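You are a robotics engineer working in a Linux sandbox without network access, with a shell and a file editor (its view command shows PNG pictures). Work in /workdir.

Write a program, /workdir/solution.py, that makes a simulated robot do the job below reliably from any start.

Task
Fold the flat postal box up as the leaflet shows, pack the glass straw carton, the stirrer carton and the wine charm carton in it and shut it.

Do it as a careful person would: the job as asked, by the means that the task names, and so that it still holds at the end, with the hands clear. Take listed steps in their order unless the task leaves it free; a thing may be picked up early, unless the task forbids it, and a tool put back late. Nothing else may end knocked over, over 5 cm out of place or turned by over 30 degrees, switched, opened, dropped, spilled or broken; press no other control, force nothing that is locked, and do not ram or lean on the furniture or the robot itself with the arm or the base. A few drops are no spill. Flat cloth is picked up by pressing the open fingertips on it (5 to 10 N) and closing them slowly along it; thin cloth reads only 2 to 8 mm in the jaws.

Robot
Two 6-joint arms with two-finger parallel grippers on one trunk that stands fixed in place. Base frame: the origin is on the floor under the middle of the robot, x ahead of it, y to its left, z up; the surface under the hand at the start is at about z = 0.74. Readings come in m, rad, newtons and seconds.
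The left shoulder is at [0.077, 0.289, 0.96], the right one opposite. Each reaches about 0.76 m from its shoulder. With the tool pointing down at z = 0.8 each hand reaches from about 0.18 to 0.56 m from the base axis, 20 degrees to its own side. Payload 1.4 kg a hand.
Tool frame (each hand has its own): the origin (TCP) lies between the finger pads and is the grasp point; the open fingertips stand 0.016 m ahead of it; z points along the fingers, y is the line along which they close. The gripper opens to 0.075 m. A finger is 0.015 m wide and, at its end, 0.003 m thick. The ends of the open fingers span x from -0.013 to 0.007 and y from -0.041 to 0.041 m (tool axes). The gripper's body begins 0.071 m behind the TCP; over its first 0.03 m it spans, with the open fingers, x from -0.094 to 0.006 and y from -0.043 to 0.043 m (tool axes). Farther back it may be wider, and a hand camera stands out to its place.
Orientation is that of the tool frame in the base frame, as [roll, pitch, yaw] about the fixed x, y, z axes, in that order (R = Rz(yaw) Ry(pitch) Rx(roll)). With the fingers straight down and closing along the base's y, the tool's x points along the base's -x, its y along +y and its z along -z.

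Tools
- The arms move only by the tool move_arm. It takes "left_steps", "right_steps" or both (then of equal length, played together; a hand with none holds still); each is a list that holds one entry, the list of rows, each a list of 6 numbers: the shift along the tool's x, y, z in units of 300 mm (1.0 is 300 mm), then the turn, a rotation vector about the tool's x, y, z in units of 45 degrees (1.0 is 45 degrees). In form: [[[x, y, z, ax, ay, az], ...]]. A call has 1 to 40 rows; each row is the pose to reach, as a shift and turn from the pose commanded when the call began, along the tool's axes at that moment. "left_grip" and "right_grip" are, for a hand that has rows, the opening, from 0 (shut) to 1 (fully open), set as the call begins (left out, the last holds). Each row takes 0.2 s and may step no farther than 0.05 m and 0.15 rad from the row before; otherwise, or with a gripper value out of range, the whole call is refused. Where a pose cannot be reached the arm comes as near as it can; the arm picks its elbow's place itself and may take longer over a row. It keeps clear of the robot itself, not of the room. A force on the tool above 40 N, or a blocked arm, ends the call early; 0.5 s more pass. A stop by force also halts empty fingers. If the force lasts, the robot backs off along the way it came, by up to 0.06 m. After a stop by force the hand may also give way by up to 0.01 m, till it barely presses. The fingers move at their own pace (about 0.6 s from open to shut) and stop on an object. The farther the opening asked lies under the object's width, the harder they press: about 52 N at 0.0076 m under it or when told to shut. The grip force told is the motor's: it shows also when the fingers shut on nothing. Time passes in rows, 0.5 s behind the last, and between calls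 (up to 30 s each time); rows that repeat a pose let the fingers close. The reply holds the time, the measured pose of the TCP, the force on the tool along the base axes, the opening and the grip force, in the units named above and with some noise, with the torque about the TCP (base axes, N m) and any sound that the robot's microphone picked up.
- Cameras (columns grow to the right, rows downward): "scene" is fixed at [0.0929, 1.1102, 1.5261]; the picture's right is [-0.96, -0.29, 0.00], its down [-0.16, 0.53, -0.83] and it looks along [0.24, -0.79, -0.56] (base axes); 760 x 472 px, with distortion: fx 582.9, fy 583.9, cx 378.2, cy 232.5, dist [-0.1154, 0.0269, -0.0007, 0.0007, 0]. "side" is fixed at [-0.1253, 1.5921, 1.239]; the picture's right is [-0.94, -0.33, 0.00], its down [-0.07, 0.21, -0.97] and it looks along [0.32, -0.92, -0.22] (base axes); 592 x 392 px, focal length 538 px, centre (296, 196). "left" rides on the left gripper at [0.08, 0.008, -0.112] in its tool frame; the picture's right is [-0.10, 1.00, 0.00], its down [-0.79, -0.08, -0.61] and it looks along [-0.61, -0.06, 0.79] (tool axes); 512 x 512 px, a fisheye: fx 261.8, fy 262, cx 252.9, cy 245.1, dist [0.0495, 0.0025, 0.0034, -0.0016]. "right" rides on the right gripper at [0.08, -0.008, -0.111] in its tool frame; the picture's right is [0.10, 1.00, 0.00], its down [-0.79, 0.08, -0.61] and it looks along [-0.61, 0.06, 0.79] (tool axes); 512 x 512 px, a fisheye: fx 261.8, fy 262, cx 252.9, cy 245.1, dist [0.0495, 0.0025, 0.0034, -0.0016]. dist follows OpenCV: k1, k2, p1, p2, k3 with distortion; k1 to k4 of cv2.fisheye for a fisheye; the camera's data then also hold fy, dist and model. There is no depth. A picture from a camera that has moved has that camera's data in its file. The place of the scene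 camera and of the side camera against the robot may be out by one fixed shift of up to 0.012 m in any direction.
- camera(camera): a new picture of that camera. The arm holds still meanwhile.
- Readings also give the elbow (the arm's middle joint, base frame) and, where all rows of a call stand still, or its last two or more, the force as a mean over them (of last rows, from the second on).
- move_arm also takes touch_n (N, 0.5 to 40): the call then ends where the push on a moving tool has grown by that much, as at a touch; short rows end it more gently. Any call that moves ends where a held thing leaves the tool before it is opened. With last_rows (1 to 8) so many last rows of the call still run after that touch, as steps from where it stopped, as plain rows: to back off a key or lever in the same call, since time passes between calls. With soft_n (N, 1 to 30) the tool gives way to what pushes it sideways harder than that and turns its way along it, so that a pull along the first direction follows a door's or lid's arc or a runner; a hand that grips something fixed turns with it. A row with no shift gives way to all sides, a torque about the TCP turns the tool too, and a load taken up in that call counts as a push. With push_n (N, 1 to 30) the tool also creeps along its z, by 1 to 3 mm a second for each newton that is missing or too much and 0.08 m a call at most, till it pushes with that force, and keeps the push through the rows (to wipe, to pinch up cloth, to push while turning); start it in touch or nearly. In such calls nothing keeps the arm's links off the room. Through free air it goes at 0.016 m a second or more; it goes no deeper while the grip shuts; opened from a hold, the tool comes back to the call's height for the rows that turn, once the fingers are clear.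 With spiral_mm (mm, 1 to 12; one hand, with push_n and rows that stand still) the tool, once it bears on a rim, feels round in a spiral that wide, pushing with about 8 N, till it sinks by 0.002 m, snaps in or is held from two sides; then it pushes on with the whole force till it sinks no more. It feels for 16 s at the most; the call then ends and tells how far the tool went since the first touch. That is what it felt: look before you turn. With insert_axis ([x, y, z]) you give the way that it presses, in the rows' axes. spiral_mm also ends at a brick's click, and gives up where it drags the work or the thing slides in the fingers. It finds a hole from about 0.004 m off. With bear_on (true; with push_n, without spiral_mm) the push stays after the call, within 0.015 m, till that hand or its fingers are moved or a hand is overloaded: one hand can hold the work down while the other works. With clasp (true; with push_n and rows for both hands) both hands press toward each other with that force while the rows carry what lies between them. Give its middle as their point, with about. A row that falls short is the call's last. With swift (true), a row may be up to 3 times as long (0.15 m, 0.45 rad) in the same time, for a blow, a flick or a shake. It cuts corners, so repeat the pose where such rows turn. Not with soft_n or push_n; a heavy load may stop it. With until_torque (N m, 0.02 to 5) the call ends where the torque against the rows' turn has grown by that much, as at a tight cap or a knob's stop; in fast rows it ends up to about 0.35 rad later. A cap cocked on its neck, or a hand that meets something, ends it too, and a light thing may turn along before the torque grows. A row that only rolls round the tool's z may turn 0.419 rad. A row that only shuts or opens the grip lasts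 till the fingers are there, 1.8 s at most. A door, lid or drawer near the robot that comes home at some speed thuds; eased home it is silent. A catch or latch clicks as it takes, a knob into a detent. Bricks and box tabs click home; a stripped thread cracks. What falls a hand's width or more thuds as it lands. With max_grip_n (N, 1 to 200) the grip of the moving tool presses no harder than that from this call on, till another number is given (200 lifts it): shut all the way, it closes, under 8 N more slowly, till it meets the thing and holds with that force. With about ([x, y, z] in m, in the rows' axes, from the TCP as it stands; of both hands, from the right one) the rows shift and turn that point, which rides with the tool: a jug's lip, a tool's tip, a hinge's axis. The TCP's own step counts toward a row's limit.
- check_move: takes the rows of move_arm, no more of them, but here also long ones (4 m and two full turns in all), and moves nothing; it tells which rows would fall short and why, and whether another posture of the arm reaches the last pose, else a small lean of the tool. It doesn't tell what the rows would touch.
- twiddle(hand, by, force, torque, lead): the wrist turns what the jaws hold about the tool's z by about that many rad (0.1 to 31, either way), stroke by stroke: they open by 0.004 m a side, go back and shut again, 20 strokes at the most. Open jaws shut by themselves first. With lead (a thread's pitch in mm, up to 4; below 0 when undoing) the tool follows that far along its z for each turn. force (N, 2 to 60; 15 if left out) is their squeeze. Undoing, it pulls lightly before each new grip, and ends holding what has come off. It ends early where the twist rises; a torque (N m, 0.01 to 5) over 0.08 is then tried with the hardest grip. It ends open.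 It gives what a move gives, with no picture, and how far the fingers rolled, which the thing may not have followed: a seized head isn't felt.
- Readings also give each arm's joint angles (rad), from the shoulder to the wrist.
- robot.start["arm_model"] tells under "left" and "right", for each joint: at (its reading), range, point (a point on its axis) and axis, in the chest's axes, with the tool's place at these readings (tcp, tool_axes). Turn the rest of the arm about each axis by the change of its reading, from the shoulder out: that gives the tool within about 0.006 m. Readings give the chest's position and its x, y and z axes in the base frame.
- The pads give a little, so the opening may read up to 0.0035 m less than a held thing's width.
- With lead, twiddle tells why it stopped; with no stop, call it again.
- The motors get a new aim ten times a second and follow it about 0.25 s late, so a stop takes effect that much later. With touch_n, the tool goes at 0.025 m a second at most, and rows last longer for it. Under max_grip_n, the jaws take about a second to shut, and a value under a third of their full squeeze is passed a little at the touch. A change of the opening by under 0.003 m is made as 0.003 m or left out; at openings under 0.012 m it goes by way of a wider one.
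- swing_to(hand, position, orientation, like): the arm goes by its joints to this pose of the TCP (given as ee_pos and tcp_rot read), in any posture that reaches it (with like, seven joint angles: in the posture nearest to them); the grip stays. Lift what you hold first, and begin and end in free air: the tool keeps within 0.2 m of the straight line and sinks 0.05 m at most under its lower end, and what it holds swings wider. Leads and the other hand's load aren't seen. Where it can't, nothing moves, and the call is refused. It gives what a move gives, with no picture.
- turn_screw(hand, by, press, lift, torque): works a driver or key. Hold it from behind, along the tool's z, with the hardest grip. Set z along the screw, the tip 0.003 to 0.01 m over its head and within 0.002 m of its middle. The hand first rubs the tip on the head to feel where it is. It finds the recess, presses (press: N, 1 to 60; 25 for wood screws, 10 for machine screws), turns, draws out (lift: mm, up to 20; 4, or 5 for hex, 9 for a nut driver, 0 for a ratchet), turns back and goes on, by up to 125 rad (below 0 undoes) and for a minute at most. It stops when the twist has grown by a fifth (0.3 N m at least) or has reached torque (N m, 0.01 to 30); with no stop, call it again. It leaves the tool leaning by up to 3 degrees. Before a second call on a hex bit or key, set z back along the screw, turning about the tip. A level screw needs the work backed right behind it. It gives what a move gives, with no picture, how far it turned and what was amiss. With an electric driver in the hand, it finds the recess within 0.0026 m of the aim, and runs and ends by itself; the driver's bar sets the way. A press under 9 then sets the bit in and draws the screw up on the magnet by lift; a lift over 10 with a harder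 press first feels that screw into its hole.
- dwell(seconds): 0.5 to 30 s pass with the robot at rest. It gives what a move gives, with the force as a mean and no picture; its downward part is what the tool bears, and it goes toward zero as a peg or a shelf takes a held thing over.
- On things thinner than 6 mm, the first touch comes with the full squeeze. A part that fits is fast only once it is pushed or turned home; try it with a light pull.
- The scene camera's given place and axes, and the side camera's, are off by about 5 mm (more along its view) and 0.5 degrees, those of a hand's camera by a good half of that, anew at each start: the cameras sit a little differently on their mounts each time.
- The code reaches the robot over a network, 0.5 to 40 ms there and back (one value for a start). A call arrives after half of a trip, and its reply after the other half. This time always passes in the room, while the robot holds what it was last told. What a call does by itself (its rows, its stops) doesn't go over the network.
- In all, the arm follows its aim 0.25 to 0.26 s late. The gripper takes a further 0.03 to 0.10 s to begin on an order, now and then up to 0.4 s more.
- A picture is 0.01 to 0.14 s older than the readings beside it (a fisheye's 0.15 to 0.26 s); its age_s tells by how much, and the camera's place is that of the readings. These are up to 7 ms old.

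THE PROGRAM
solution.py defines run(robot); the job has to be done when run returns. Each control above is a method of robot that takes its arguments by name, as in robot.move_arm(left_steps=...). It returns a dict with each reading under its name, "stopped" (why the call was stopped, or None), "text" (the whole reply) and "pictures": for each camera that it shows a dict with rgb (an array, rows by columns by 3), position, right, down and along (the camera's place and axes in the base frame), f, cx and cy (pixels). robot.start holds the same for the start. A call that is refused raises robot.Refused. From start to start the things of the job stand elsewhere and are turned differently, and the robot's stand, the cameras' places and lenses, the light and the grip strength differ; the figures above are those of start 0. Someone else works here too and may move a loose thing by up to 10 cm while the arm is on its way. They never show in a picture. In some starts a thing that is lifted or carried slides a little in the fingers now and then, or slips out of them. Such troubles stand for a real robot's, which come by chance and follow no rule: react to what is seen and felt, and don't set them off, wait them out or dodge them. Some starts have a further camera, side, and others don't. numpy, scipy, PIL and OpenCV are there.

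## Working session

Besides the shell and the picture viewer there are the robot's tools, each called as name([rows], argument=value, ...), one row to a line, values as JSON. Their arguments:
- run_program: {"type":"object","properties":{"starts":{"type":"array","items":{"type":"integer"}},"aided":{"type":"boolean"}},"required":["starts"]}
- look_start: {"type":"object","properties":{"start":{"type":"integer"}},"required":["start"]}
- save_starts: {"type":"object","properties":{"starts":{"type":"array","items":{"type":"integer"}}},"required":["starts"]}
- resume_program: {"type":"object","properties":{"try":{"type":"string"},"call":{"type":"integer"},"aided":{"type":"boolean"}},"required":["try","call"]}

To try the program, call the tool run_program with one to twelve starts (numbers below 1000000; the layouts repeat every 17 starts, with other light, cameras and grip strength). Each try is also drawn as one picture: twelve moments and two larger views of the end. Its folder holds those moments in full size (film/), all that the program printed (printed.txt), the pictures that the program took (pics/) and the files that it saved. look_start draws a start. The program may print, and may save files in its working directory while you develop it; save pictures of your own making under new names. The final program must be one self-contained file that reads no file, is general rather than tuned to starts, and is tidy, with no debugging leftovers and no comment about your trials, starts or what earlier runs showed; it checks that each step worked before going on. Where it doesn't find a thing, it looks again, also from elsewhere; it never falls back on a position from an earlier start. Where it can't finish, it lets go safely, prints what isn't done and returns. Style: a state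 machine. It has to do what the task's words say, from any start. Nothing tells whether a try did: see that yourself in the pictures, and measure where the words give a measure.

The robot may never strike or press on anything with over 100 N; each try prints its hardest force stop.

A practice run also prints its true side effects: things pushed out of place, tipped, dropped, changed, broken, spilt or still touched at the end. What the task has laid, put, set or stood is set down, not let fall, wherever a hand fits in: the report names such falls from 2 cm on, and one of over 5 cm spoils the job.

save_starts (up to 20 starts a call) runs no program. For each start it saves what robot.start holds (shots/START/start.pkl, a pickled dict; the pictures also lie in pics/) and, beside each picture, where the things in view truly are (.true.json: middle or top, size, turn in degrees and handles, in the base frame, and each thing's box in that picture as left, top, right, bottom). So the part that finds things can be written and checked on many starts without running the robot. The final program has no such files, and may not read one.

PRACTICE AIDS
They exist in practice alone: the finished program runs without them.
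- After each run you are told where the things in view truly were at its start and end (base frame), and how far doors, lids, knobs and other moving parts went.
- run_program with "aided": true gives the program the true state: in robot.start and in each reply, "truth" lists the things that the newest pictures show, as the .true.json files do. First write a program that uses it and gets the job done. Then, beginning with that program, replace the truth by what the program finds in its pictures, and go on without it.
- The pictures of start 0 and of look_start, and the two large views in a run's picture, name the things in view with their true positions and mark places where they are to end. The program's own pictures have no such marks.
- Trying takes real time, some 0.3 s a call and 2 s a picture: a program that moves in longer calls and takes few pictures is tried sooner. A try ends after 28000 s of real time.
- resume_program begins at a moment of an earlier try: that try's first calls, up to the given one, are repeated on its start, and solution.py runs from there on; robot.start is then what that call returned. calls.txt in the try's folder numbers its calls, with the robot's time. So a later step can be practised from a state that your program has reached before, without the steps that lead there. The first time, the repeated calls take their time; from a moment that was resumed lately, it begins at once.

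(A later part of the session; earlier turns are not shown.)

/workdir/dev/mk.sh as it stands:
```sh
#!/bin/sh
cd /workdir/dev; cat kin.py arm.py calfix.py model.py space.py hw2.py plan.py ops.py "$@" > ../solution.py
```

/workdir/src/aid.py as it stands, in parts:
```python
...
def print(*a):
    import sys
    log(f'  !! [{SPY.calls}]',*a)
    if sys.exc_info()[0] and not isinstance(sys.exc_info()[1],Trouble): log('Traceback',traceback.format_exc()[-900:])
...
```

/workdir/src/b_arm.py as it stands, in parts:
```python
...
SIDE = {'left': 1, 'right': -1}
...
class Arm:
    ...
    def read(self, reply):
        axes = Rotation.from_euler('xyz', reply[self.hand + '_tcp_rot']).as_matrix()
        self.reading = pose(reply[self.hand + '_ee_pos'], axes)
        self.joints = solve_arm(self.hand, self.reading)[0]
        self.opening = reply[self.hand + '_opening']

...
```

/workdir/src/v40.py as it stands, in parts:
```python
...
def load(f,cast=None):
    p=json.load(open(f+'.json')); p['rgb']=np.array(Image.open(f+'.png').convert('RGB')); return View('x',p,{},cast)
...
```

```bash
cd /workdir/src; cat tr.py; cat aid.py | head -120; cat b_arm.py
```

```text
# tr.py run from to [angles,..] : per-call trace in the true box frame
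import sys,pickle,numpy as np
exec(open('/workdir/src/a_geometry.py').read()); exec(open('/workdir/src/b_arm.py').read())
np.set_printoptions(precision=1,suppress=True,linewidth=200)
R=pickle.load(open(f'/workdir/runs/{sys.argv[1]}/rec.pkl','rb')); a,b=int(sys.argv[2]),int(sys.argv[3])
names=(sys.argv[4] if len(sys.argv)>4 else 'front,top,inner').split(','); hands=sys.argv[5:] or ['left','right']
place=None; last={}
for k,n in zip(R,R[1:]):
    if k['place'] is not None: place=k['place']
    if not a<=k['call']<=b: continue
    B=inverse(k['box']); s=f"{k['call']} {k['name'][:2]} "+' '.join(f"{k['angles'].get(x,np.nan):.0f}" for x in names)
    d=apply(B,on_table(place)[:3,3])*1e3; s+=f" box({d[0]:.1f},{d[1]:.1f},{wrap(place[2]-place_of(k['box'])[2]):.1f})"
    for h in hands:
        w=k['ways'][h]; p=apply(B,w['point'])*1e3
        if h in last and np.allclose(last[h],np.r_[w['point'],w['force'],k['r'][h+'_opening']],atol=2e-4): continue
        last[h]=np.r_[w['point'],w['force'],k['r'][h+'_opening']]
        rd=pose(k['r'][h+'_ee_pos'],Rotation.from_euler('xyz',k['r'][h+'_tcp_rot']).as_matrix())
        e=B[:3,:3]@(n['points'][h]-w['point'])*1e3 if np.allclose(n['ways'][h]['at'],w['at']) else np.full(3,np.nan)
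        s+=f" | {h[0]} {p} e{e} F{B[:3,:3]@w['force']} o{k['r'][h+'_opening']*1e3:.1f}"
    print(s.replace('  ',' ').replace('  ',' '),k['r'].get('heard',''))
# ---- development only
import pickle,time,glob,traceback
np.set_printoptions(precision=3,suppress=True,linewidth=200)
LOG=open('log.txt','w'); EVENTS=[]; SNAPS={}
def log(*a): __builtins__['print'](*a,file=LOG,flush=True) if isinstance(__builtins__,dict) else __builtins__.print(*a,file=LOG,flush=True)
def print(*a):
    import sys
    log(f'  !! [{SPY.calls}]',*a)
    if sys.exc_info()[0] and not isinstance(sys.exc_info()[1],Trouble): log('Traceback',traceback.format_exc()[-900:])
def short(angles,names=None): return ' '.join(f'{n}={a:.0f}' for n,a in angles.items() if (n in names if names is not None else abs(a)>0.6))
class Spy:
    def __init__(s,robot): s.robot,s.start,s.Refused=robot,robot.start,robot.Refused; s.calls=0; s.seen={}; s.rec=[]; s.note(robot.start,'start',{})
    def note(s,r,name,a):
        s.last=r; s.now={t['name']:t for t in r.get('truth') or []}; s.seen.update(s.now)
        if name not in ('start','camera'):
            A=JOB.scene.arms; s.rec.append(dict(call=s.calls,name=name,time=r['time'],angles=true_angles(s.now),place=true_place(s.now) if 'flat postal box' in s.now else None,box=JOB.scene.box,
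              ways={h:vars(A[h].way) for h in SIDE},points={h:A[h].point for h in SIDE},r={k:v for k,v in r.items() if k not in('pictures','truth','text')},cartons={n:t for n,t in s.now.items() if 'carton' in n}))
        for k in r:
            if k=='heard' or 'reach' in k or 'leant' in k or k=='stopped' and r[k]: log(f'   [{s.calls}] {k[:22]}: {str(r[k])[:110]}')
    def __getattr__(s,name):
        def call(**a):
            s.calls+=1; r=getattr(s.robot,name)(**a); s.note(r,name,a); return r
        return call
def plain(o):
    if isinstance(o,Room): return ('@','Room',dict(heights=o.heights,edge=o.edge))
    if isinstance(o,Tracker): return ('@','Tracker',dict(belief=tuple(o.belief),doubts=dict(o.doubts),usual=dict(o.usual_quality),fixed=set(o.fixed)))
    if isinstance(o,(Arm,Way,Scene,Carton)): return ('@',type(o).__name__,plain(vars(o)))
    if isinstance(o,View): return ('@','View',o.id)
    if isinstance(o,Load): return None
    if type(o) is dict: return {k:plain(v) for k,v in o.items()}
    if type(o) is list: return [plain(v) for v in o]
    return o
def revive(o):
    if type(o) is tuple and len(o)==3 and isinstance(o[0],str) and o[0]=='@':
        if o[1]=='Room': return Room(**o[2])
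        if o[1]=='Tracker': return o[2]
        x=object.__new__(globals()[o[1]]); vars(x).update(revive(o[2])); return x
    if type(o) is dict: return {k:revive(v) for k,v in o.items()}
    if type(o) is list: return [revive(v) for v in o]
    return o
def spy_on(cls,name,before=None,after=None):
    f=getattr(cls,name)
    def g(self,*a,**k):
        if before: before(self,*a,**k)
        r=f(self,*a,**k)
        if after: after(self,r,*a,**k)
        return r
    g.__name__=name; setattr(cls,name,g)
def viewed(view,r,camera,picture,arms,usual=None):
    p=dict(picture); p['rgb']=cv2.imencode('.png',np.ascontiguousarray(p['rgb'][...,::-1]))[1]; view.id=sum(e[0]=='see' for e in EVENTS)
    EVENTS.append(('see',camera,p,dict(call=SPY.calls,truth=dict(SPY.now),seen=dict(SPY.seen),arms={h:{k:v for k,v in vars(a).items() if k!='way'} for h,a in arms.items()},carried=bool(JOB.scene.carried),usual=usual)))
spy_on(View,'__init__',after=viewed)
DEPTH=[0]
def recorded(cls,name):
    f=getattr(cls,name)
    def g(self,*a):
        if not DEPTH[0]: EVENTS.append(('call',name,plain([JOB.scene.cartons.index(x) if isinstance(x,Carton) else x for x in a])))
        DEPTH[0]+=1
        try: return f(self,*a)
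        finally: DEPTH[0]-=1
    setattr(cls,name,g)
for _n in 'put assume fix expect follow search calibrate resolve'.split(): recorded(Tracker,_n)
for _n in 'find furnish see_grip'.split(): recorded(Scene,_n)
def place_error():
    if 'flat postal box' not in SPY.seen: return ''
    d=place_of(JOB.scene.box)-true_place(SPY.seen); return 'err %.0f %.0f %.1f'%(d[0]*1e3,d[1]*1e3,wrap(d[2]))
QS=[]
spy_on(Tracker,'accept',lambda t,m:QS.append(m.view.name[0]+'%.1f'%quality(m)))
def qs(): s=' '.join(QS); QS.clear(); return s
spy_on(Tracker,'follow',after=lambda t,r,v:r or log(f'   [{SPY.calls}] view {v.id} {v.name} does not fit'))
spy_on(Tracker,'search',after=lambda t,r,v:log(f'   [{SPY.calls}] search',r,qs(),place_error()))
spy_on(Tracker,'calibrate',after=lambda t,r,v:log(f'   [{SPY.calls}] calibrate',r,len(v),qs(),place_error()))
def found(scene,r,c,views,*a):
    T=SPY.seen.get(c.name)
    if not r or len(views)==1: log(f'   [{SPY.calls}] {c.name[:7]}',r,'' if not r or not T or 'yaw' not in T else 'err %s %.0f tilt %.0f'%(np.round((apply(c.pose,UP*c.size[2]/2)-T['centre'])*1e3),(azimuth(c.pose[:3,0])-T['yaw']+90)%180-90,T['tilt']))
spy_on(Scene,'find',after=found)
spy_on(Carton,'shows_at',after=lambda c,r,*a:r or log(f'   [{SPY.calls}] {c.name[:7]} does not show'))
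GRIP=[0]
spy_on(Scene,'see_grip',lambda s,v:GRIP.__setitem__(0,s.carried.grip),lambda s,r,v:log('   grip slid',np.round((s.carried.grip.point-GRIP[0].point)*1e3,1),np.round(np.degrees(rotation_vector(s.carried.grip.axes@GRIP[0].axes.T)),1)))
def planned(job,plan,make):
    R=job.scene.box[:3,:3]; z=lambda st:next(iter(st.path(job.scene).values()))[0].way.axes[:,2]@R
    HEAD.append(f'plan {plan.score:.1f} {plan.worker.hand[0]} z{np.round(z(plan.worker),1)} at {np.round(place_of(job.scene.box),2)}')
def peak(first,names):
    return ' '.join(f"^{max([k['angles'][n] for k in SPY.rec if k['call']>first and n in k['angles']],default=-1):.0f}" for n in names)
MARK=[0]; HEAD=[]
def counted(job,what,most): MARK[0]=SPY.calls; log(f'[{SPY.calls}] t={job.hands.time:.0f} cpu={time.process_time():.0f} {what}')
def released(job,r,expected):
    T=true_angles(SPY.seen); A=job.angles
    log('  ',' '.join(HEAD),'->',peak(MARK[0],expected),'|',' '.join(f'{n} {A[n]:.0f}/{T.get(n,np.nan):.0f}' for n in A if n in expected or abs(A[n]-T.get(n,A[n]))>7),'|',qs(),place_error()); HEAD.clear()
spy_on(Job,'prepare',after=planned); spy_on(Job,'count',counted); spy_on(Job,'review',after=released)
spy_on(Eyes,'sees_into_box',after=lambda e,r:log(f'   [{SPY.calls}] sees into box',r,'open' if r else ''))
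spy_on(Hands,'push_round',after=lambda h,r,*a,**k:r or log('  slipped',SPY.calls))
class Enough(BaseException): pass
def snap(name):
    def before(job):
        if SPY.calls not in SNAPS: SNAPS[SPY.calls]=dict(state=name,scene=plain(job.scene),tries=dict(job.tries),seen=dict(SPY.seen),heard=job.hands.heard,casts=dict(job.eyes.casts))
        if name==globals().get('UNTIL'): raise Enough
    return before
for _n in UNDONE: spy_on(Job,_n,snap(_n))
def run(robot):
    global SPY,JOB
    SPY=Spy(robot); JOB=job=Job(SPY)
    try:
        if 'RESUME' in globals():
            def when(r): return abs([k['time'] for k in pickle.load(open(f'/workdir/runs/{r[0]}/rec.pkl','rb')) if k['call']<=r[1]][-1]-robot.start['time'])
            R=min(RESUME,key=when) if isinstance(RESUME,list) else RESUME; log('resume',R)
            k=pickle.load(open(f'/workdir/runs/{R[0]}/snaps.pkl','rb'))[R[1]]; SPY.calls=R[1]; SPY.seen={**k['seen'],**SPY.seen}; job.hands.heard=k['heard']
            old=vars(revive(k['scene'])); job.scene.arms.update(old.pop('arms')); t=old.pop('tracker'); vars(job.scene).update(old)
            for c in job.scene.cartons: c.berth=getattr(c,'berth',None)
            job.tracker.belief=Belief(*t['belief']); job.tracker.usual_quality.update(t['usual']); job.tracker.fixed=t.get('fixed',set()); job.eyes.casts=k.get('casts',{}); job.survey=getattr(job,k['state']); job.stage=job.survey; job.survey=lambda:job.stage
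            EVENTS.append(('resume',k['scene']))
        experiment(job) if 'experiment' in globals() else job.run()
    except Enough: log('enough')
    except Exception: log(traceback.format_exc()[-900:])
    finally:
        log(f'end [{SPY.calls}] t={job.hands.time:.0f} cpu={time.process_time():.0f}',short(true_angles(SPY.seen)))
        for n,o in dict(events=EVENTS,snaps=SNAPS,rec=SPY.rec).items(): pickle.dump(o,open(n+'.pkl','wb'))
# ======================================================================== the arms

SIDE = {'left': 1, 'right': -1}
OTHER = {'left': 'right', 'right': 'left'}
SHOULDER = {hand: np.array([0.06, 0.3 * side, 0.96]) for hand, side in SIDE.items()}
LIMITS = np.array([[-2.58, -1.535, 0.035, -1.535, 0.035, -2.059],
                   [3.01, 2.059, 3.054, 1.535, 3.106, 2.059]])
UPPER_ARM, FOREARM, WRIST = 0.264, np.array([0.245, 0, 0.06]), 0.074
FLANGE, TOOL = about(Y, 90), np.array([0.044, 0, 0.1663])
TIP = np.array([0, 0, 0.015])
WIDE = 0.075
DOWN = frame(-UP, -X)

STIFFNESS = np.array([80, 80, 80, 11, 10.5, 10])            # N m per rad that the command is ahead
DRAG = np.array([4.5, 12.5, 9, 8, 8.5, 6]) * 1e-3           # rad by which friction keeps a joint behind
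FLEX = np.array([1.5, 0.7, 0.7, 4.3, 2.8, 3]) * 1e-3        # rad per N m that the readings do not show
PLAY = np.array([3.3, 0.6, 0, 0.2, 1.1, 0.4]) * 1e-3        # rad of backlash
MASSES = np.array([1.3, 0.9, 0.45, 0.35, 0.65])

# An arm's faults: the zeros of its joints, then shift and turn of its shoulder and of its camera's mount.
USUAL_FAULTS = np.r_[np.zeros(8), -0.002, -0.002, -0.015, np.zeros(7)]
FAULT_SPREAD = np.r_[8, 14, 10, 33, 26, 30, 9, 3, 3, 4, 5, 2, 3, 2, 3, 5, 5, 5] * 1e-3

Links = namedtuple('Links', 'shoulder elbow wrist centre wrist_axes tool')


def limit_margin(joints):
    return np.minimum(joints - LIMITS[0], LIMITS[1] - joints).min(-1)


def solve_arm(hand, tool):
    """The joints for tool poses, and how far these are from a limit (below 0: out of reach)."""
    side, axes = SIDE[hand], tool[..., :3, :3]
    centre = tool[..., :3, 3] - axes @ TOOL - SHOULDER[hand]
    swing = np.arctan2(centre[..., 1], centre[..., 0])
    local = spin(2, -swing) @ axes @ FLANGE.T
    pitch = (np.arctan2(-local[..., 2, 0], local[..., 0, 0]) + np.pi / 2) % (2 * np.pi) - np.pi / 2
    yaw = np.arcsin(np.clip(local[..., 1, 0], -1, 1))
    roll = np.arctan2(-local[..., 1, 2], local[..., 1, 1])
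    out = norm(centre[..., :2]) - 0.02 - WRIST * np.cos(pitch)
    up = centre[..., 2] + WRIST * np.sin(pitch)
    span, forearm = np.hypot(out, up), norm(FOREARM)
    bend = np.arccos(np.clip((span ** 2 - UPPER_ARM ** 2 - forearm ** 2) / (2 * UPPER_ARM * forearm), -1, 1))
    lift = np.arctan2(out, up) - np.arctan2(forearm * np.sin(bend), UPPER_ARM + forearm * np.cos(bend))
    elbow = bend + np.arctan2(FOREARM[2], FOREARM[0])
    joints = np.stack([-side * swing, lift, elbow, pitch - lift - elbow + np.pi / 2,
                       np.pi / 2 + side * yaw, -side * roll], -1)
    return joints, np.minimum(limit_margin(joints), (UPPER_ARM + forearm - 0.009 - span) * 10)


def links_at(hand, joints):
    side = SIDE[hand]
    swing, lift, elbow, pitch, yaw, roll = np.moveaxis(joints, -1, 0)
    base = spin(2, -side * swing)
    forearm = base @ spin(1, lift + elbow - np.pi / 2)
    wrist_axes = forearm @ spin(1, pitch)
    axes = wrist_axes @ spin(2, side * (yaw - np.pi / 2)) @ spin(0, -side * roll) @ FLANGE
    shoulder = SHOULDER[hand] + base[..., 0] * 0.02
    elbow = shoulder + (base @ spin(1, lift))[..., 2] * UPPER_ARM
    wrist = elbow + forearm @ FOREARM
    centre = wrist + wrist_axes[..., 0] * WRIST
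    return Links(shoulder, elbow, wrist, centre, wrist_axes, pose(centre + axes @ TOOL, axes))


def joint_lines(hand, links):
    """The axes of the six joints, and a point on each."""
    side, level = SIDE[hand], links.wrist_axes[..., 1]
    axes = -side * UP, level, level, level, side * links.wrist_axes[..., 2], -side * links.tool[..., :3, 2]
    points = SHOULDER[hand], links.shoulder, links.elbow, links.wrist, links.centre, links.centre
    return np.stack(np.broadcast_arrays(*axes), -2), np.stack(np.broadcast_arrays(*points), -2)


def jacobian(hand, joints):
    """One row for each joint: the shift and the turn that it gives the tool."""
    links = links_at(hand, joints)
    axes, points = joint_lines(hand, links)
    return np.concatenate([cross(axes, links.tool[..., None, :3, 3] - points), axes], -1)


def weight_torques(hand, joints):
    links = links_at(hand, joints)
    axes, points = joint_lines(hand, links)
    middles = np.vstack([(points[1:4] + points[2:5]) / 2, links.centre + links.tool[:3, 2] * 0.02,
                         apply(links.tool, [-0.038, 0, -0.09])])
    levers = np.array([MASSES[j:] @ (middles[j:] - points[j + 1]) for j in range(5)])
    return np.r_[0, (cross(levers, -9.81 * UP) * axes[1:]).sum(1)]


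def shoulder_fault(hand, faults):
    turn = rotation(faults[9:12])
    return pose(SHOULDER[hand] + faults[6:9] - turn @ SHOULDER[hand], turn)


def true_tool(hand, faults, joints):
    return shoulder_fault(hand, faults) @ links_at(hand, joints + faults[:6]).tool


def _gripper_balls():
    """Rows of x, y, z, radius, and the side to which the ball goes as the jaws open."""
    balls = []
    for z, thickness, belly, count in ((0.013, 0.003, -0.005, 2), (0, 0.005, -0.016, 2), (-0.018, 0.009, -0.031, 3),
                                       (-0.038, 0.016, -0.048, 4), (-0.056, 0.024, -0.05, 3)):
        radius = thickness / 2
        balls += [(x, side * radius, z, radius, side)
                  for x in np.linspace(belly + radius, 0.007 - radius, count) for side in (1, -1)]
    balls += [(x, y, -0.085, 0.019, 0) for x in (-0.078, -0.044, -0.01) for y in (-0.028, 0, 0.028)]
    balls += [(-0.044, 0, -0.12, 0.033, 0), (-0.044, 0, -0.16, 0.036, 0), (0.01, 0, -0.122, 0.012, 0),
              (0.04, 0, -0.122, 0.012, 0), (0.085, 0, -0.118, 0.024, 0)]
    return np.array(balls)


# For keeping clear, an arm is a set of balls: first the fingers, then the rest of the gripper, then the links.
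GRIPPER = _gripper_balls()
FINGERS = np.count_nonzero(GRIPPER[:, 4])
RADII = np.r_[GRIPPER[:, 3], 0.035, 0.036, 0.04, [0.036] * 5, [0.045] * 3]
BULK = np.r_[0:FINGERS:3, FINGERS:len(RADII)]
GIRTH = RADII[BULK] + 0.005 * (BULK >= len(GRIPPER))


def gripper_balls(tool, opening):
    return apply(tool, GRIPPER[:, :3] + np.multiply.outer(opening / 2, GRIPPER[:, 4:] * Y))


def arm_balls(hand, joints, opening):
    shoulder, elbow, wrist, centre, wrist_axes, tool = links_at(hand, joints)
    knee = elbow + 0.03 * unit(elbow - (shoulder + wrist) / 2)
    balls = [centre + wrist_axes[..., 2] * 0.05, (wrist + centre) / 2 + wrist_axes[..., 2] * 0.03, wrist]
    balls += [wrist + (knee - wrist) * share for share in np.linspace(0.15, 0.95, 5)]
    balls += [elbow + (shoulder - elbow) * share for share in (0, 0.18, 0.36)]
    return np.concatenate([gripper_balls(tool, opening), np.stack(balls, -2)], -2)


def apart(arms, others):
    """The gap between each arm of `arms` (..., balls, 3) and the nearest of all the `others`."""
    balls, others = arms[..., BULK, :], others[..., BULK, :].reshape(-1, 3)
    gaps = cdist(balls.reshape(-1, 3), others) - np.resize(GIRTH, len(others))
    return (gaps.min(1).reshape(balls.shape[:-1]) - GIRTH).min(-1)


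class Way:
    """The tool's point `at` stands at `point`, with the tool's `axes`, and pushes with `force` and `torque`."""

    def __init__(self, point, axes, force=NOTHING, at=TIP, torque=NOTHING):
        self.point, self.axes, self.force, self.at, self.torque = np.array(point, float), axes, force, at, torque

    @property
    def tool(self):
        return pose(self.point - self.axes @ self.at, self.axes)

    @property
    def wrench(self):
        return np.concatenate([self.force, cross(self.axes @ self.at, self.force) + self.torque])

    def within(self, matrix):
        axes = matrix[:3, :3]
        return Way(apply(matrix, self.point), axes @ self.axes, axes @ self.force, self.at, axes @ self.torque)

    def shifted(self, shift=NOTHING):
        """This way, shifted and without its push."""
        return Way(self.point + shift, self.axes, at=self.at)

    def pushing(self, force):
        return Way(self.point, self.axes, force, self.at)

    def adjusted(self, shift, force=NOTHING):
        return Way(self.point + shift, self.axes, self.force + force, self.at, self.torque)

    def withdrawn(self, distance):
        return self.shifted(-self.axes[:, 2] * distance)

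    def toward(self, goal, share):
        point = apply(self.tool, goal.at)
        torque = self.torque + cross(self.point - point, self.force)
        axes = rotation(rotation_vector(goal.axes @ self.axes.T) * share) @ self.axes
        return Way(point + (goal.point - point) * share, axes, self.force + (goal.force - self.force) * share,
                   goal.at, torque + (goal.torque - torque) * share)

    def steps_to(self, goal, step, turn):
        """Ways up to the goal, of which none is far from the last or pushes much harder."""
        ramp = 1 if norm(self.force) < 1.5 and norm(goal.force) < 4.5 else 2.5
        count = max(1, norm(goal.point - apply(self.tool, goal.at)) / step, norm(goal.force - self.force) / ramp,
                    norm(goal.tool[:3, 3] - self.tool[:3, 3]) / 0.03,
                    norm(rotation_vector(goal.axes @ self.axes.T)) / turn)
        count = int(np.ceil(count - 1e-6))
        return [self.toward(goal, (k + 1) / count) for k in range(count)]


def way_of(tool):
    return Way(apply(tool, TIP), tool[:3, :3])


class Arm:
    """Where an arm truly is, and what has to be commanded to bring it somewhere."""

    def __init__(self, hand, reply):
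        self.hand, self.faults = hand, USUAL_FAULTS.copy()
        self.sense, self.grip = np.zeros(6), WIDE
        self.read(reply)
        self.forget_aim()

    def read(self, reply):
        axes = Rotation.from_euler('xyz', reply[self.hand + '_tcp_rot']).as_matrix()
        self.reading = pose(reply[self.hand + '_ee_pos'], axes)
        self.joints = solve_arm(self.hand, self.reading)[0]
        self.opening = reply[self.hand + '_opening']

    def forget_aim(self):
        """Take the readings for the command, as the robot does after a stop."""
        self.command, self.aimed, self.torques, self.adrift = self.reading, self.joints, np.zeros(6), True
        self.way = way_of(self.tool)

    @property
    def bent_joints(self):
        return self.joints + FLEX * (weight_torques(self.hand, self.joints) - self.torques) - PLAY * self.sense

    @property
    def tool(self):
        return true_tool(self.hand, self.faults, self.bent_joints)

    @property
    def point(self):
        """Where the point of the tool that is being steered has got to."""
        return apply(self.tool, self.way.at)

    @property
    def balls(self):
        """The arm as it stands and as it is commanded: the robot keeps the other arm clear of both."""
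        return arm_balls(self.hand, solve_arm(self.hand, np.array([self.way.tool, self.command]))[0], self.opening)

    @property
    def true_balls(self):
        balls = arm_balls(self.hand, self.bent_joints + self.faults[:6], self.opening)
        return apply(shoulder_fault(self.hand, self.faults), balls)

    def camera_correction(self, faults):
        """What carries the hand camera's pose, as it is given, to the true one."""
        return true_tool(self.hand, faults, self.bent_joints) @ nudge(faults[12:]) @ inverse(self.reading)

    def aim(self, way, sense=None):
        """The pose to command for a way; it makes up for the arm's faults, friction and give."""
        joints = solve_arm(self.hand, inverse(shoulder_fault(self.hand, self.faults)) @ way.tool)[0] - self.faults[:6]
        self.torques = jacobian(self.hand, joints) @ way.wrench
        joints = joints - FLEX * (weight_torques(self.hand, joints) - self.torques)
        self.sense = np.clip(self.sense + ((joints - self.aimed) / 0.002 if sense is None else sense), -1, 1)
        self.aimed, self.way = joints, way
        return links_at(self.hand, joints + (DRAG + PLAY) * self.sense + self.torques / STIFFNESS).tool
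```

```bash
cd /workdir/src; cat > t51.py <<'E'
import pickle,glob,sys,numpy as np
exec(open('/workdir/src/a_geometry.py').read()); exec(open('/workdir/src/b_arm.py').read())
np.set_printoptions(precision=1,suppress=True,linewidth=200)
for d in sorted(glob.glob('/workdir/runs/1[123]*_start*')):
    if int(d.split('/')[-1][:3])<117: continue
    try: R=pickle.load(open(d+'/rec.pkl','rb'))
    except: continue
    for p,k,n in zip(R,R[1:],R[2:]):
        for h in SIDE:
            w=k['ways'][h]
            if abs(w['force'][2]+18)<1e-6 and abs(p['ways'][h]['force'][2]+18)>1 and k['r'][h+'_opening']<0.02 and k['r'][h+'_opening']>0.004:
                print(d.split('/')[-1],k['call'],h[0],'F',np.array(k['r'][h+'_contact_force']),'grip',p['r'][h+'_grasp_force'],'dz %.1f'%((k['r'][h+'_ee_pos'][2]-p['r'][h+'_ee_pos'][2])*1e3),'dt %.1f'%(k['time']-p['time']),k['r'].get('heard',''),'|',(k['r']['stopped'] or '')[:90])
E
python3 t51.py
```

```text
117_start43 640 r F [ 1.   0.6 17.5] grip 10.5 dz -6.2 dt 2.1  | 
117_start43 646 r F [-6.1 -5.5 18.6] grip 11.7 dz -7.2 dt 2.1  | 
117_start43 652 r F [-6.  -6.8 19.6] grip 27.4 dz -6.6 dt 2.1  | 
117_start43 658 r F [-2.  -2.3 20.8] grip 30.5 dz -6.5 dt 2.1 click, click | 
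117_start44 564 r F [ 1.   1.  19.1] grip 11.1 dz -11.4 dt 2.2 click, click | 
117_start45 584 r F [ 0.9  1.4 16.3] grip 8.7 dz -10.0 dt 2.1  | 
117_start45 590 r F [-3.1 -5.7 17.6] grip 17.8 dz -7.4 dt 2.1  | 
117_start45 596 r F [ 2.6  3.1 19.6] grip 18.7 dz -6.1 dt 2.1 click, click | 
117_start46 540 r F [-2.1 -4.1 19.4] grip 17.1 dz -4.5 dt 2.1  | 
118_start47 508 r F [ 4.5  3.5 20.2] grip 18.2 dz -4.8 dt 2.1  | 
118_start48 651 r F [-1.4 -2.4 21.1] grip 19.8 dz -8.9 dt 2.2 click, click | 
118_start49 642 r F [-1.6 -3.4 20.5] grip 21.3 dz -4.9 dt 2.1 click, click | 
118_start50 507 r F [-0.4 -1.9 19.6] grip 16.4 dz -8.2 dt 2.2 click, click | 
118_start51 556 r F [ 1.2  1.2 18.1] grip 18.8 dz -4.3 dt 2.1  | 
118_start51 562 r F [-4.  -5.8 20.3] grip 18.6 dz -4.6 dt 2.2  | 
118_start52 580 r F [ 0.6 -0.1 18.3] grip 10.6 dz -6.2 dt 2.1  | 
118_start52 586 r F [-1.7 -4.1 18.7] grip 14.5 dz -6.8 dt 2.2  | 
118_start53 536 r F [-1.1 -2.9 18.5] grip 16.3 dz -10.9 dt 2.6 click, click | 
118_start54 513 l F [ 0.1  0.7 20.4] grip 14.2 dz -4.4 dt 2.2 click, click | 
119_start55 574 r F [ 1.  -0.2 20.5] grip 18.8 dz -5.1 dt 2.2  | 
119_start56 560 r F [-5.3 -8.6 20.8] grip 17.0 dz -3.5 dt 2.3 click, click | 
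119_start57 572 r F [ 3.5  3.  18. ] grip 8.8 dz -12.3 dt 2.1  | 
119_start57 578 r F [ 3.   4.  19.9] grip 32.6 dz -7.9 dt 2.1  | 
119_start57 584 r F [-3.  -3.8 18.7] grip 20.4 dz -6.3 dt 2.2  | 
119_start57 590 r F [-1.8 -5.1 19.4] grip 21.5 dz -6.7 dt 2.1  | 
119_start59 576 r F [ 0.6 -1.5 17.6] grip 15.6 dz -8.2 dt 2.1 click, click | 
119_start67 531 r F [-2.1 -2.  19.5] grip 16.8 dz -5.9 dt 2.1  | 
119_start84 502 r F [-0.3 -2.3 20.9] grip 14.6 dz -7.5 dt 2.1  | 
119_start84 508 r F [ 3.8  4.3 16.1] grip 7.8 dz -13.6 dt 2.1  | 
119_start84 514 r F [ 1.   4.5 17.7] grip 17.0 dz -8.0 dt 2.2  | 
119_start84 520 r F [ 0.4  1.2 20.1] grip 17.9 dz -9.5 dt 2.2  | 
119_start88 562 r F [ 1.  -0.7  0.1] grip 9.3 dz -5.5 dt 2.7  | stopped in row 8 (right hand): the arm was blocked; the commanded pose is now the measured
119_start88 597 l F [-0.4  0.  13.8] grip 10.3 dz -9.3 dt 2.6  | 
119_start88 603 l F [-2.7  1.8 17.2] grip 10.6 dz -6.9 dt 2.1 click, click | 
124_start84 485 r F [ 1.2 -1.5 18.2] grip 17.6 dz -5.3 dt 2.2  | 
124_start84 491 r F [-0.4  0.  18.8] grip 16.5 dz -5.0 dt 2.1  | 
124_start84 497 r F [ 0.6  2.  17.1] grip 17.0 dz -4.8 dt 2.1  | 
124_start84 503 r F [ 1.4  2.3 18.2] grip 18.3 dz -4.5 dt 2.2  | 
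124_start84 535 l F [-1.6  2.  18.3] grip 19.0 dz -3.5 dt 2.1  | 
124_start84 541 l F [ 0.9 -2.5 19. ] grip 18.0 dz -4.1 dt 2.2  | 
124_start84 547 l F [ 1.7 -1.7 18.5] grip 30.1 dz -4.3 dt 2.1  | 
124_start84 553 l F [ 1.6 -0.8 18.7] grip 16.6 dz -3.6 dt 2.1  | 
124_start84 585 l F [-1.5 -0.1 19. ] grip 18.8 dz -3.5 dt 2.1  | 
124_start84 591 l F [-1.1  0.1 18.7] grip 18.5 dz -3.5 dt 2.2  | 
124_start84 597 l F [-0.5 -1.3 17.4] grip 17.4 dz -3.1 dt 2.1  | 
124_start84 603 l F [ 1.5 -1.  18.1] grip 18.2 dz -3.2 dt 2.1  | 
124_start84 635 l F [ 1.3  0.4 19. ] grip 17.8 dz -3.5 dt 2.2  | 
124_start84 641 l F [ 1.6 -0.3 17.9] grip 18.4 dz -3.1 dt 2.1  | 
124_start84 647 l F [ 0.7 -0.2 19.6] grip 17.6 dz -3.1 dt 2.1  | 
124_start84 653 l F [ 1.  -2.6 18.2] grip 17.8 dz -3.5 dt 2.1  | 
125_start329 676 r F [-4.  -5.4 19.5] grip 14.6 dz -7.0 dt 2.3 click, click | 
125_start330 687 r F [ 0.6  0.5 20.4] grip 20.2 dz -3.7 dt 2.1  | 
125_start339 564 r F [ 2.4  3.9 17.7] grip 15.5 dz -11.0 dt 2.1 click, click | 
125_start343 598 r F [-0.7 -3.4 19.7] grip 30.4 dz -7.6 dt 2.2  | 
125_start350 555 r F [ 2.6  0.4 18.6] grip 15.9 dz -8.6 dt 2.6 click, click | 
125_start360 581 r F [-1.  -1.5 17.9] grip 18.5 dz -9.0 dt 2.1  | 
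125_start360 587 r F [ 1.3  4.1 18.3] grip 18.7 dz -9.2 dt 2.1  | 
125_start364 551 r F [ 2.9  3.  19.5] grip 10.8 dz -5.1 dt 2.1  | 
125_start364 557 r F [ 2.2  3.2 20. ] grip 13.8 dz -4.4 dt 2.1 click, click | 
125_start71 550 l F [ 3.3 -0.3 13.9] grip 21.6 dz -10.5 dt 2.2  | 
125_start71 556 l F [ 3.1  0.8 16.2] grip 16.3 dz -8.1 dt 2.2  | 
126_start408 510 r F [-0.3 -0.7 18.2] grip 16.2 dz -10.9 dt 2.6  | 
126_start409 632 r F [ 1.4  1.6 18.1] grip 9.6 dz -6.8 dt 2.1 click, click | 
126_start410 514 r F [-1.1 -1.3 17.5] grip 16.3 dz -10.1 dt 2.1 click, click | 
126_start412 593 r F [ 1.   0.7 17.3] grip 28.3 dz -3.2 dt 2.2  | 
126_start414 643 r F [-1.7 -2.8 18.9] grip 22.5 dz -6.0 dt 2.1  | 
126_start414 649 r F [ 0.6  1.7 20.6] grip 21.8 dz -7.3 dt 2.1  | 
126_start414 655 r F [-5.2 -6.9 20.8] grip 22.0 dz -6.2 dt 2.2  | 
126_start415 555 r F [ 1.5  0.4 18.7] grip 29.7 dz -2.8 dt 2.1  | 
127_start411 618 r F [ 2.7  4.9 18.8] grip 17.2 dz -11.1 dt 2.1  | 
127_start411 624 r F [ 1.   3.8 19.7] grip 18.5 dz -10.0 dt 2.2 click, click | 
129_start413 644 r F [-2.5 -3.3 21.1] grip 16.8 dz -3.2 dt 2.3  | 
130_start413 608 r F [-0.5 -2.9 21.1] grip 10.7 dz -5.3 dt 2.2  | 
130_start413 667 r F [ 3.6  6.8 -1. ] grip 14.2 dz -28.5 dt 2.4  | stopped in row 8 (right hand): the force on the tool passed its limit at 40 N (the reading
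132_start413 602 r F [-3.2 -7.2 21. ] grip 11.3 dz -4.1 dt 2.3  | 
132_start413 608 r F [ 0.9  0.6 21.8] grip 18.2 dz -3.0 dt 2.2  | 
133_start416 618 r F [-0.6 -2.  18.9] grip 11.4 dz -6.6 dt 2.1  | 
133_start417 657 r F [ 3.8  4.9 19.2] grip 35.4 dz -7.0 dt 2.2  | 
133_start417 663 r F [ 0.5  0.6 17. ] grip 19.2 dz -6.7 dt 2.1  | 
133_start417 669 r F [-4.3 -6.7 18.4] grip 18.4 dz -6.6 dt 2.1  | 
133_start419 553 r F [ 5.3  6.6 17. ] grip 10.6 dz -10.7 dt 2.1 click, click | 
133_start420 531 r F [ 0.7  0.2 20.2] grip 18.1 dz -4.5 dt 2.1  | 
133_start421 512 r F [ 0.6  2.1 21.1] grip 17.0 dz -8.3 dt 2.2  | 
133_start422 575 r F [-4.3 -7.6 21.5] grip 22.7 dz -8.7 dt 2.1  | 
133_start422 581 r F [-3.3 -4.1 22.1] grip 23.7 dz -9.9 dt 2.1  | 
133_start422 587 r F [-6.5 -5.9 22.2] grip 27.0 dz -10.2 dt 2.1  | 
133_start423 719 r F [ 2.   2.3 18.1] grip 12.2 dz -7.3 dt 2.2 click, click | 
134_start418 548 r F [ 3.   2.7 -0.1] grip 20.0 dz 0.6 dt 2.6  | stopped in row 8 (right hand): the arm was blocked; the commanded pose is now the measured
134_start418 582 l F [-1.5  0.4 17.4] grip 13.4 dz -7.1 dt 2.1 click, click | 
134_start424 559 r F [ 2.   5.5 19.3] grip 17.4 dz -5.4 dt 2.1  | 
134_start425 559 r F [3.5 3.7 1.3] grip 16.3 dz -5.9 dt 2.7 click, click | stopped in row 8 (right hand): the force on the tool passed its limit at 40 N (the reading
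134_start426 628 r F [-2.9 -5.4 19.5] grip 23.3 dz -4.6 dt 2.3  | 
134_start426 634 r F [ 0.5  0.4 19.8] grip 19.2 dz -5.2 dt 2.2  | 
134_start426 640 r F [-0.6 -0.3 19.9] grip 20.5 dz -4.0 dt 2.1  | 
134_start426 646 r F [-0.8 -1.8 18.1] grip 33.1 dz -4.7 dt 2.1  | 
134_start427 507 r F [1.8 0.5 0.4] grip 15.5 dz -4.5 dt 2.3 click, click | stopped in row 8 (right hand): the force on the tool passed its limit at 40 N (the reading
134_start428 559 r F [ 1.4  1.9 20.1] grip 18.1 dz -10.7 dt 2.2 click, click | 
134_start429 560 r F [-2.3 -3.7 18.5] grip 8.1 dz -8.7 dt 2.2  | 
134_start429 566 r F [ 1.8  0.6 19.7] grip 20.7 dz -6.0 dt 2.1 click, click | 
134_start430 541 r F [ 0.9  2.9 19.4] grip 30.1 dz -2.0 dt 2.1  | 
```

```bash
cd /workdir/src; cat mk.sh; cat a_geometry.py c_box.py d1_camera.py
```

```text
#!/bin/sh
# mk.sh [extra dev files]
cd /workdir/src
python3 - "$@" <<'P'
import sys
parts='a_geometry b_arm c_box d1_camera d2_edges d3_tracker d_room d4_scene e_motion f_planner g_steps e2_eyes h_job'.split()
text='\n\n\n'.join(open(f).read().strip('\n') for f in [p+'.py' for p in parts]+sys.argv[1:])+'\n'
compile(text,'solution.py','exec'); open('../solution.py','w').write(text)
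P
"""Fold a flat postal box, pack three cartons in it and shut it.

The parts, in their order: geometry, the arms, the model of the box, sight, motion,
the planner, the steps that it chooses among, and the state machine that does the job.
Lengths are in metres and forces in newtons; joints are in radians, other angles in degrees.
"""
import re
from collections import Counter, defaultdict, deque, namedtuple
from contextlib import suppress
from copy import copy
from functools import cached_property, lru_cache, partial
from itertools import cycle, islice, product

import cv2
import numpy as np
from scipy import ndimage
from scipy.spatial.distance import cdist
from scipy.spatial.transform import Rotation
from scipy.stats import siegelslopes

# ======================================================================== geometry

X, Y, UP = np.eye(3)
NOTHING = np.zeros(3)
TABLE = 0.74


class Trouble(Exception):
    """A step cannot go on as it was planned."""


class Hopeless(Trouble):
    """A step has been tried as often as makes sense."""


def norm(vectors):
    return np.sqrt(np.square(vectors).sum(-1))


def dot(a, b):
    return (a * b).sum(-1)


def unit(vectors):
    return vectors / norm(vectors)[..., None]


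def cross(a, b):
    a, b = np.asarray(a), np.asarray(b)
    return a[..., [1, 2, 0]] * b[..., [2, 0, 1]] - a[..., [2, 0, 1]] * b[..., [1, 2, 0]]


def rotation(vector):
    return cv2.Rodrigues(np.array(vector, float))[0]


def rotation_vector(axes):
    return cv2.Rodrigues(np.array(axes))[0].ravel()


def about(axis, degrees):
    return rotation(axis * np.radians(degrees))


def spin(axis, radians):
    """Rotations about the coordinate axis with that number, for an array of angles."""
    i, j = (axis + 1) % 3, (axis + 2) % 3
    axes = np.zeros(np.shape(radians) + (3, 3))
    axes[..., axis, axis] = 1
    axes[..., i, i] = axes[..., j, j] = np.cos(radians)
    axes[..., j, i] = np.sin(radians)
    axes[..., i, j] = -axes[..., j, i]
    return axes


def pose(point, axes=np.eye(3)):
    matrix = np.zeros(np.shape(point)[:-1] + (4, 4))
    matrix[..., :3, :3], matrix[..., :3, 3], matrix[..., 3, 3] = axes, point, 1
    return matrix


def nudge(change):
    """The pose that is given as a shift and a rotation vector."""
    return pose(change[:3], rotation(change[3:]))


def inverse(matrix):
    return np.linalg.inv(matrix)


def change_to(start, end):
    """The shift and the rotation vector that lead from one pose to another, along the axes of the first."""
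    change = inverse(start) @ end
    return np.r_[change[:3, 3], rotation_vector(change[:3, :3])]


def apply(matrix, points):
    """Carry one point or a list of points by a pose, or by each of an array of poses."""
    points = np.asarray(points, float)
    origin = matrix[..., :3, 3] if points.ndim == 1 else matrix[..., None, :3, 3]
    return points @ matrix[..., :3, :3].swapaxes(-1, -2) + origin


def frame(z, x):
    z = unit(z)
    x = unit(x - z * (x @ z))
    return np.column_stack([x, cross(z, x), z])


def on_table(place):
    """The pose of what lies on the table at (x, y, heading)."""
    place = np.asarray(place, float)
    return pose(place * [1, 1, 0] + UP * TABLE, spin(2, np.radians(place[..., 2])))


def azimuth(direction):
    return np.degrees(np.arctan2(direction[1], direction[0]))


def wrap(degrees):
    return (degrees + 180) % 360 - 180


def place_of(matrix):
    return np.array([matrix[0, 3], matrix[1, 3], azimuth(matrix[:3, 0])])


def effort(start, goals):
    """How far the outer parts of the box have to go between places."""
    return np.hypot(norm((goals - start)[..., :2]), np.radians(wrap((goals - start)[..., 2])) * 0.2)


# ======================================================================== the box
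# The box's frame lies under the middle of its floor: x points to the lid, y to the left side, z up.
# A panel is given as it lies in the flat blank; its angle counts from there, toward the inside.
# The floor's own angle tips the whole box over its front crease.

CARD = 0.003
Panel = namedtuple('Panel', 'parent crease axis outline')
Hinge = namedtuple('Hinge', 'point outward normal axis')


def _panels():
    def mirrored(points):
        return [(x, -y) for x, y in points][::-1]

    def whole(half):
        return half + mirrored(half)

    side = [(-0.0732, 0.1015), (0.0732, 0.1015), (0.0732, 0.1548), (-0.0732, 0.1548)]
    back_ear = [(0.0732, 0.1035), (0.132, 0.1035), (0.132, 0.1425), (0.112, 0.1535), (0.0732, 0.1535)]
    front_ear = [(-x, y) for x, y in back_ear][::-1]
    wing = [(0.134, 0.097), (0.266, 0.097), (0.249, 0.142), (0.187, 0.142), (0.171, 0.135), (0.156, 0.125),
            (0.143, 0.112)]
    inner = [(-0.1363, 0.0985), (-0.188, 0.0975), (-0.188, 0.074), (-0.191, 0.072), (-0.191, 0.042), (-0.188, 0.04)]
    table = {
        'floor': (None, (-0.0766, 0), -Y, whole([(0.0766, 0.1015), (-0.0766, 0.1015)])),
        'side_l': ('floor', (0, 0.1015), X, side),
        'side_r': ('floor', (0, -0.1015), -X, mirrored(side)),
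        'ear_lf': ('side_l', (-0.0732, 0), Y, front_ear),
        'ear_rf': ('side_r', (-0.0732, 0), Y, mirrored(front_ear)),
        'ear_lb': ('side_l', (0.0732, 0), -Y, back_ear),
        'ear_rb': ('side_r', (0.0732, 0), -Y, mirrored(back_ear)),
        'front': ('floor', (-0.0766, 0), Y, whole([(-0.0766, 0.1025), (-0.1296, 0.1025)])),
        'top': ('front', (-0.1296, 0), Y, whole([(-0.1296, 0.0985), (-0.1363, 0.0985)])),
        'inner': ('top', (-0.1363, 0), Y, whole(inner)),
        'back': ('floor', (0.0766, 0), -Y, whole([(0.1297, 0.1015), (0.0766, 0.1015)])),
        'lid': ('back', (0.1297, 0), -Y, whole([(0.273, 0.097), (0.1297, 0.097)])),
        'wing_l': ('lid', (0, 0.097), X, wing),
        'wing_r': ('lid', (0, -0.097), -X, mirrored(wing)),
        'flap': ('lid', (0.273, 0), -Y, whole([(0.318, 0.079), (0.273, 0.091)])),
    }
    return {name: Panel(parent, np.array([*crease, CARD / 2]), axis, np.array(outline))
            for name, (parent, crease, axis, outline) in table.items()}


PANELS = _panels()
NUMBER = {name: number for number, name in enumerate(PANELS)}
HINGES = list(PANELS)[1:]
SIDES, WINGS = ('side_l', 'side_r'), ('wing_l', 'wing_r')
EARS = ('ear_lf', 'ear_rf', 'ear_lb', 'ear_rb')
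FRONT_WALL = ('front', 'top', 'inner')
PANEL_LOW = np.array([[*panel.outline.min(0), 0] for panel in PANELS.values()])
PANEL_HIGH = np.array([[*panel.outline.max(0), CARD] for panel in PANELS.values()])


def panel_poses(angles):
    """For each panel, the pose that carries it from the flat blank to its place in the box's frame."""
    return _panel_poses(tuple(angles.get(name, 0) for name in PANELS))


@lru_cache(4000)
def _panel_poses(angles):
    poses = []
    for panel, angle in zip(PANELS.values(), angles):
        turn, parent = about(panel.axis, angle), poses[NUMBER[panel.parent]] if panel.parent else np.eye(4)
        poses.append(parent @ pose(panel.crease - turn @ panel.crease, turn))
    return np.array(poses)


def panel_pose(name, angles):
    return panel_poses(angles)[NUMBER[name]]


def hinge(name, angles):
    """A point of a panel's crease, the way from there to its free edge, its inner normal and its axis."""
    matrix, panel = panel_pose(name, angles), PANELS[name]
    axis, normal = matrix[:3, :3] @ panel.axis, matrix[:3, 2]
    return Hinge(apply(matrix, panel.crease), cross(normal, axis), normal, axis)


def with_children(name):
    return [name] + [member for child in HINGES if PANELS[child].parent == name for member in with_children(child)]


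def panel_gaps(points, poses):
    """How far points (..., n, 3) are from each of the panels at poses (..., panels, 4, 4): (..., panels, n)."""
    local = (points[..., None, :, :] - poses[..., None, :3, 3]) @ poses[..., :3, :3]
    beyond = np.maximum(PANEL_LOW[:, None] - local, local - PANEL_HIGH[:, None])
    return norm(np.maximum(beyond, 0)) + np.minimum(beyond.max(-1), 0)


def outline_points(angles):
    """Points round all the panels, in the box's frame."""
    points = []
    for panel, matrix in zip(PANELS.values(), panel_poses(angles)):
        for a, b in zip(panel.outline, np.roll(panel.outline, -1, 0)):
            line = np.linspace(a, b, int(norm(b - a) / 0.04) + 1, endpoint=False)
            points.append(apply(matrix, np.c_[line, np.zeros(len(line))]))
    points = np.vstack(points)
    return points[np.unique(np.round(points / 0.012), axis=0, return_index=True)[1]]




# ======================================================================== pictures

LENS = np.array([0.08, 0, -0.112])
CARD_TINT, GREY_TINT, GLARE_TINT = np.array([[0.22, 0.4], [0.05, 0.15], [0.03, 0.09]])
SCALES, FINENESS = (1, 2, 4), 8000


def sample(image, pixels):
    """The image's values at pixels (..., 2); 0 outside it."""
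    flat = pixels.reshape(-1, 2).astype(np.float32)
    values = cv2.remap(image, np.resize(flat, (len(flat) // 500 + 1, 500, 2)), None, cv2.INTER_LINEAR)
    return values.reshape(-1, *image.shape[2:])[:len(flat)].reshape(pixels.shape[:-1] + image.shape[2:])


def blur(image, sigma):
    return cv2.GaussianBlur(image.astype(np.float32), (0, 0), sigma)


def shrunk(mask, pixels):
    return cv2.erode(np.uint8(mask), cv2.getStructuringElement(cv2.MORPH_ELLIPSE, (2 * pixels + 1,) * 2)) > 0


def grown(mask, pixels):
    return ~shrunk(~mask, pixels)


def patches(mask, least_area):
    """The connected parts of a mask, the largest first."""
    _, labels, sizes, _ = cv2.connectedComponentsWithStats(np.uint8(mask))
    areas = sizes[1:, cv2.CC_STAT_AREA]
    return [labels == number + 1 for number in np.argsort(-areas)[:np.count_nonzero(areas >= least_area)]]


def joined(masks, like):
    return np.any([np.zeros_like(like), *masks], 0)


class View:
    """A picture, the pose of its camera, and what its pixels show.

    `shade` is the logarithm of brightness. `tint` holds the logarithms of red over green and of green over blue,
    freed of the camera's colour `cast`. Where that is not known yet, it is taken from the card and wood in view.
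    """

    def __init__(self, name, picture, arms, cast=None):
        self.name, self.arm = name, copy(arms.get(name))
        self.given = pose(picture['position'], frame(np.array(picture['along']), np.array(picture['right'])))
        self.pose = self.arm.camera_correction(self.arm.faults) @ self.given if self.arm else self.given
        self.focus = np.array([picture['f'], picture.get('fy', picture['f'])])
        self.centre = np.array([picture['cx'], picture['cy']])
        k = picture.get('dist', np.zeros(5))
        if picture.get('model') == 'fisheye':
            self.angles = np.linspace(0, 1.6, 200)
            self.radii = self.angles * np.polyval([*k[::-1], 1], self.angles ** 2)
        else:
            self.angles = np.linspace(0, 0.9, 200)
            self.radii = np.tan(self.angles) * np.polyval([k[4], k[1], k[0], 1], np.tan(self.angles) ** 2)
        rgb = picture['rgb'].astype(np.float32) + 4
        self.shade, self.tint = np.log(rgb.mean(2)), -np.diff(np.log(blur(rgb, 0.8)))
        self.open = ~self.covered(arms.values()) & grown(blur(rgb.max(2), 2) > 22, 1)
        self.cast = self.cast_on_table() if cast is None else cast
        self.tint -= np.float32(self.cast)

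    def cast_on_table(self):
        spots = self.project(np.mgrid[0.25:0.6:30j, -0.05:0.45:30j, TABLE:TABLE:1j].reshape(3, -1).T)
        casts = sample(self.tint, spots)[self.shows(self.open, spots)] - CARD_TINT
        return np.median(casts, 0) if len(casts) else np.zeros(2)

    def moved_to(self, camera_pose):
        """The same picture, as if it had been taken from there."""
        view = copy(self)
        view.pose, view.slopes = camera_pose, self.slopes
        return view

    @property
    def eye(self):
        return self.pose[:3, 3]

    def project(self, points):
        local = (points - self.eye) @ self.pose[:3, :3]
        aside = norm(local[..., :2]) + 1e-9
        radius = np.interp(np.arctan2(aside, local[..., 2]), self.angles, self.radii)
        return local[..., :2] * (radius / aside)[..., None] * self.focus + self.centre

    def rays(self, pixels):
        aside = (pixels - self.centre) / self.focus
        radius = norm(aside)[..., None] + 1e-9
        angle = np.interp(radius, self.radii, self.angles)
        return np.concatenate([aside / radius * np.sin(angle), np.cos(angle)], -1) @ self.pose[:3, :3].T

    def on_level(self, pixels, height):
        rays = self.rays(pixels)
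        return self.eye + rays * (height - self.eye[2]) / np.minimum(rays[..., 2:], -0.01)

    @staticmethod
    def shows(mask, pixels):
        return sample(np.uint8(mask), pixels) > 0

    def covered(self, arms):
        """The pixels that the arms hide."""
        height, width = self.shade.shape
        balls = np.vstack([arm.true_balls for arm in arms]) - self.eye
        radii = np.tile(RADII + np.interp(RADII, [0.002, 0.012, 0.019], [0, 0.006, 0]), len(arms))
        radii += 0.002 + 0.025 * norm(balls)
        far = norm(balls) > radii + 0.005
        rays = self.rays(np.stack(np.meshgrid(np.arange(1.5, width, 4), np.arange(1.5, height, 4)), -1))
        inside = (rays @ unit(balls[far]).T - np.sqrt(1 - (radii / norm(balls))[far] ** 2)).max(-1)
        return cv2.resize(inside, (width, height)) > 0

    @cached_property
    def brown(self):
        """The pixels that show card or wood."""
        red, yellow = np.moveaxis(blur(self.tint, 1), -1, 0)
        return self.open & (red + yellow > 0.33) & (red > 0.04) & (yellow > 0.15) & (yellow < red + 0.32)

    def colours(self, sigma, neutral=GREY_TINT):
        """The hue and the strength of the pixels' colours."""
        colour = blur(self.tint, sigma) - neutral
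        return azimuth(np.moveaxis(colour, -1, 0)), norm(colour)

    @cached_property
    def table(self):
        """The pixels that surely show the table or card, and not the floor, which is yellower."""
        hue, _ = self.colours(3)
        mask = shrunk(self.brown & (blur(self.tint.sum(2), 1.5) > 0.47) & (hue < 61), 1)
        pixels = np.stack(np.meshgrid(*map(np.arange, mask.shape[::-1])), -1)
        return joined(patches(mask, 4000), mask) & (self.rays(pixels)[..., 2] < -0.3)

    @cached_property
    def slopes(self):
        """Slopes of shade, redness and depth of colour; curvatures of shade at three scales; and where they hold."""
        valid = shrunk(grown(self.brown, 2), 3) & self.open
        planes = np.dstack([self.shade, self.tint[..., 0], self.tint.sum(2)])
        filled = blur(planes * valid[..., None], 4) / (blur(valid, 4)[..., None] + 1e-6)
        shade, red, depth = np.moveaxis(np.where(valid[..., None], planes, filled), -1, 0)

        def derivative(plane, sigma, dx, dy):
            return cv2.Sobel(blur(plane, sigma), -1, dx, dy, ksize=1 if dx * dy == 0 else 3) * (
                sigma ** (dx + dy) / (4 if dx * dy else 1 if dx + dy == 2 else 2))

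        first = [derivative(plane, sigma, *order) for plane, sigma in ((shade, 1), (red, 1.8), (depth, 1.3))
                 for order in ((1, 0), (0, 1))]
        second = [derivative(shade, sigma, *order) for sigma in SCALES for order in ((2, 0), (1, 1), (0, 2))]
        return cv2.merge([np.int16(np.rint(plane * FINENESS)) for plane in first + second + [shrunk(valid, 2)]])

    def slopes_at(self, pixels):
        return sample(self.slopes, pixels) / np.float32(FINENESS)

    @cached_property
    def cardness(self):
        """From -1 on wood to 1 on card, which is less red than the wood near it, or of a deeper colour in shade."""
        def local(plane, mask, size):
            return ndimage.uniform_filter(plane * mask, size) / (ndimage.uniform_filter(np.float32(mask), size) + 1e-4)

        brown = self.brown & (self.colours(3)[0] < 62)
        red, depth = local(self.tint[..., 0], brown, 7), local(self.tint.sum(2), brown, 5)
        paler = local(red - 0.3 * depth, brown & (depth < 0.8), 220) - (red - 0.3 * depth)
        values = np.clip(np.maximum(paler / 0.015, (depth - 0.8) / 0.1), -1, 1)
        return np.float32(np.where(brown, values, -0.5 * self.open))
```

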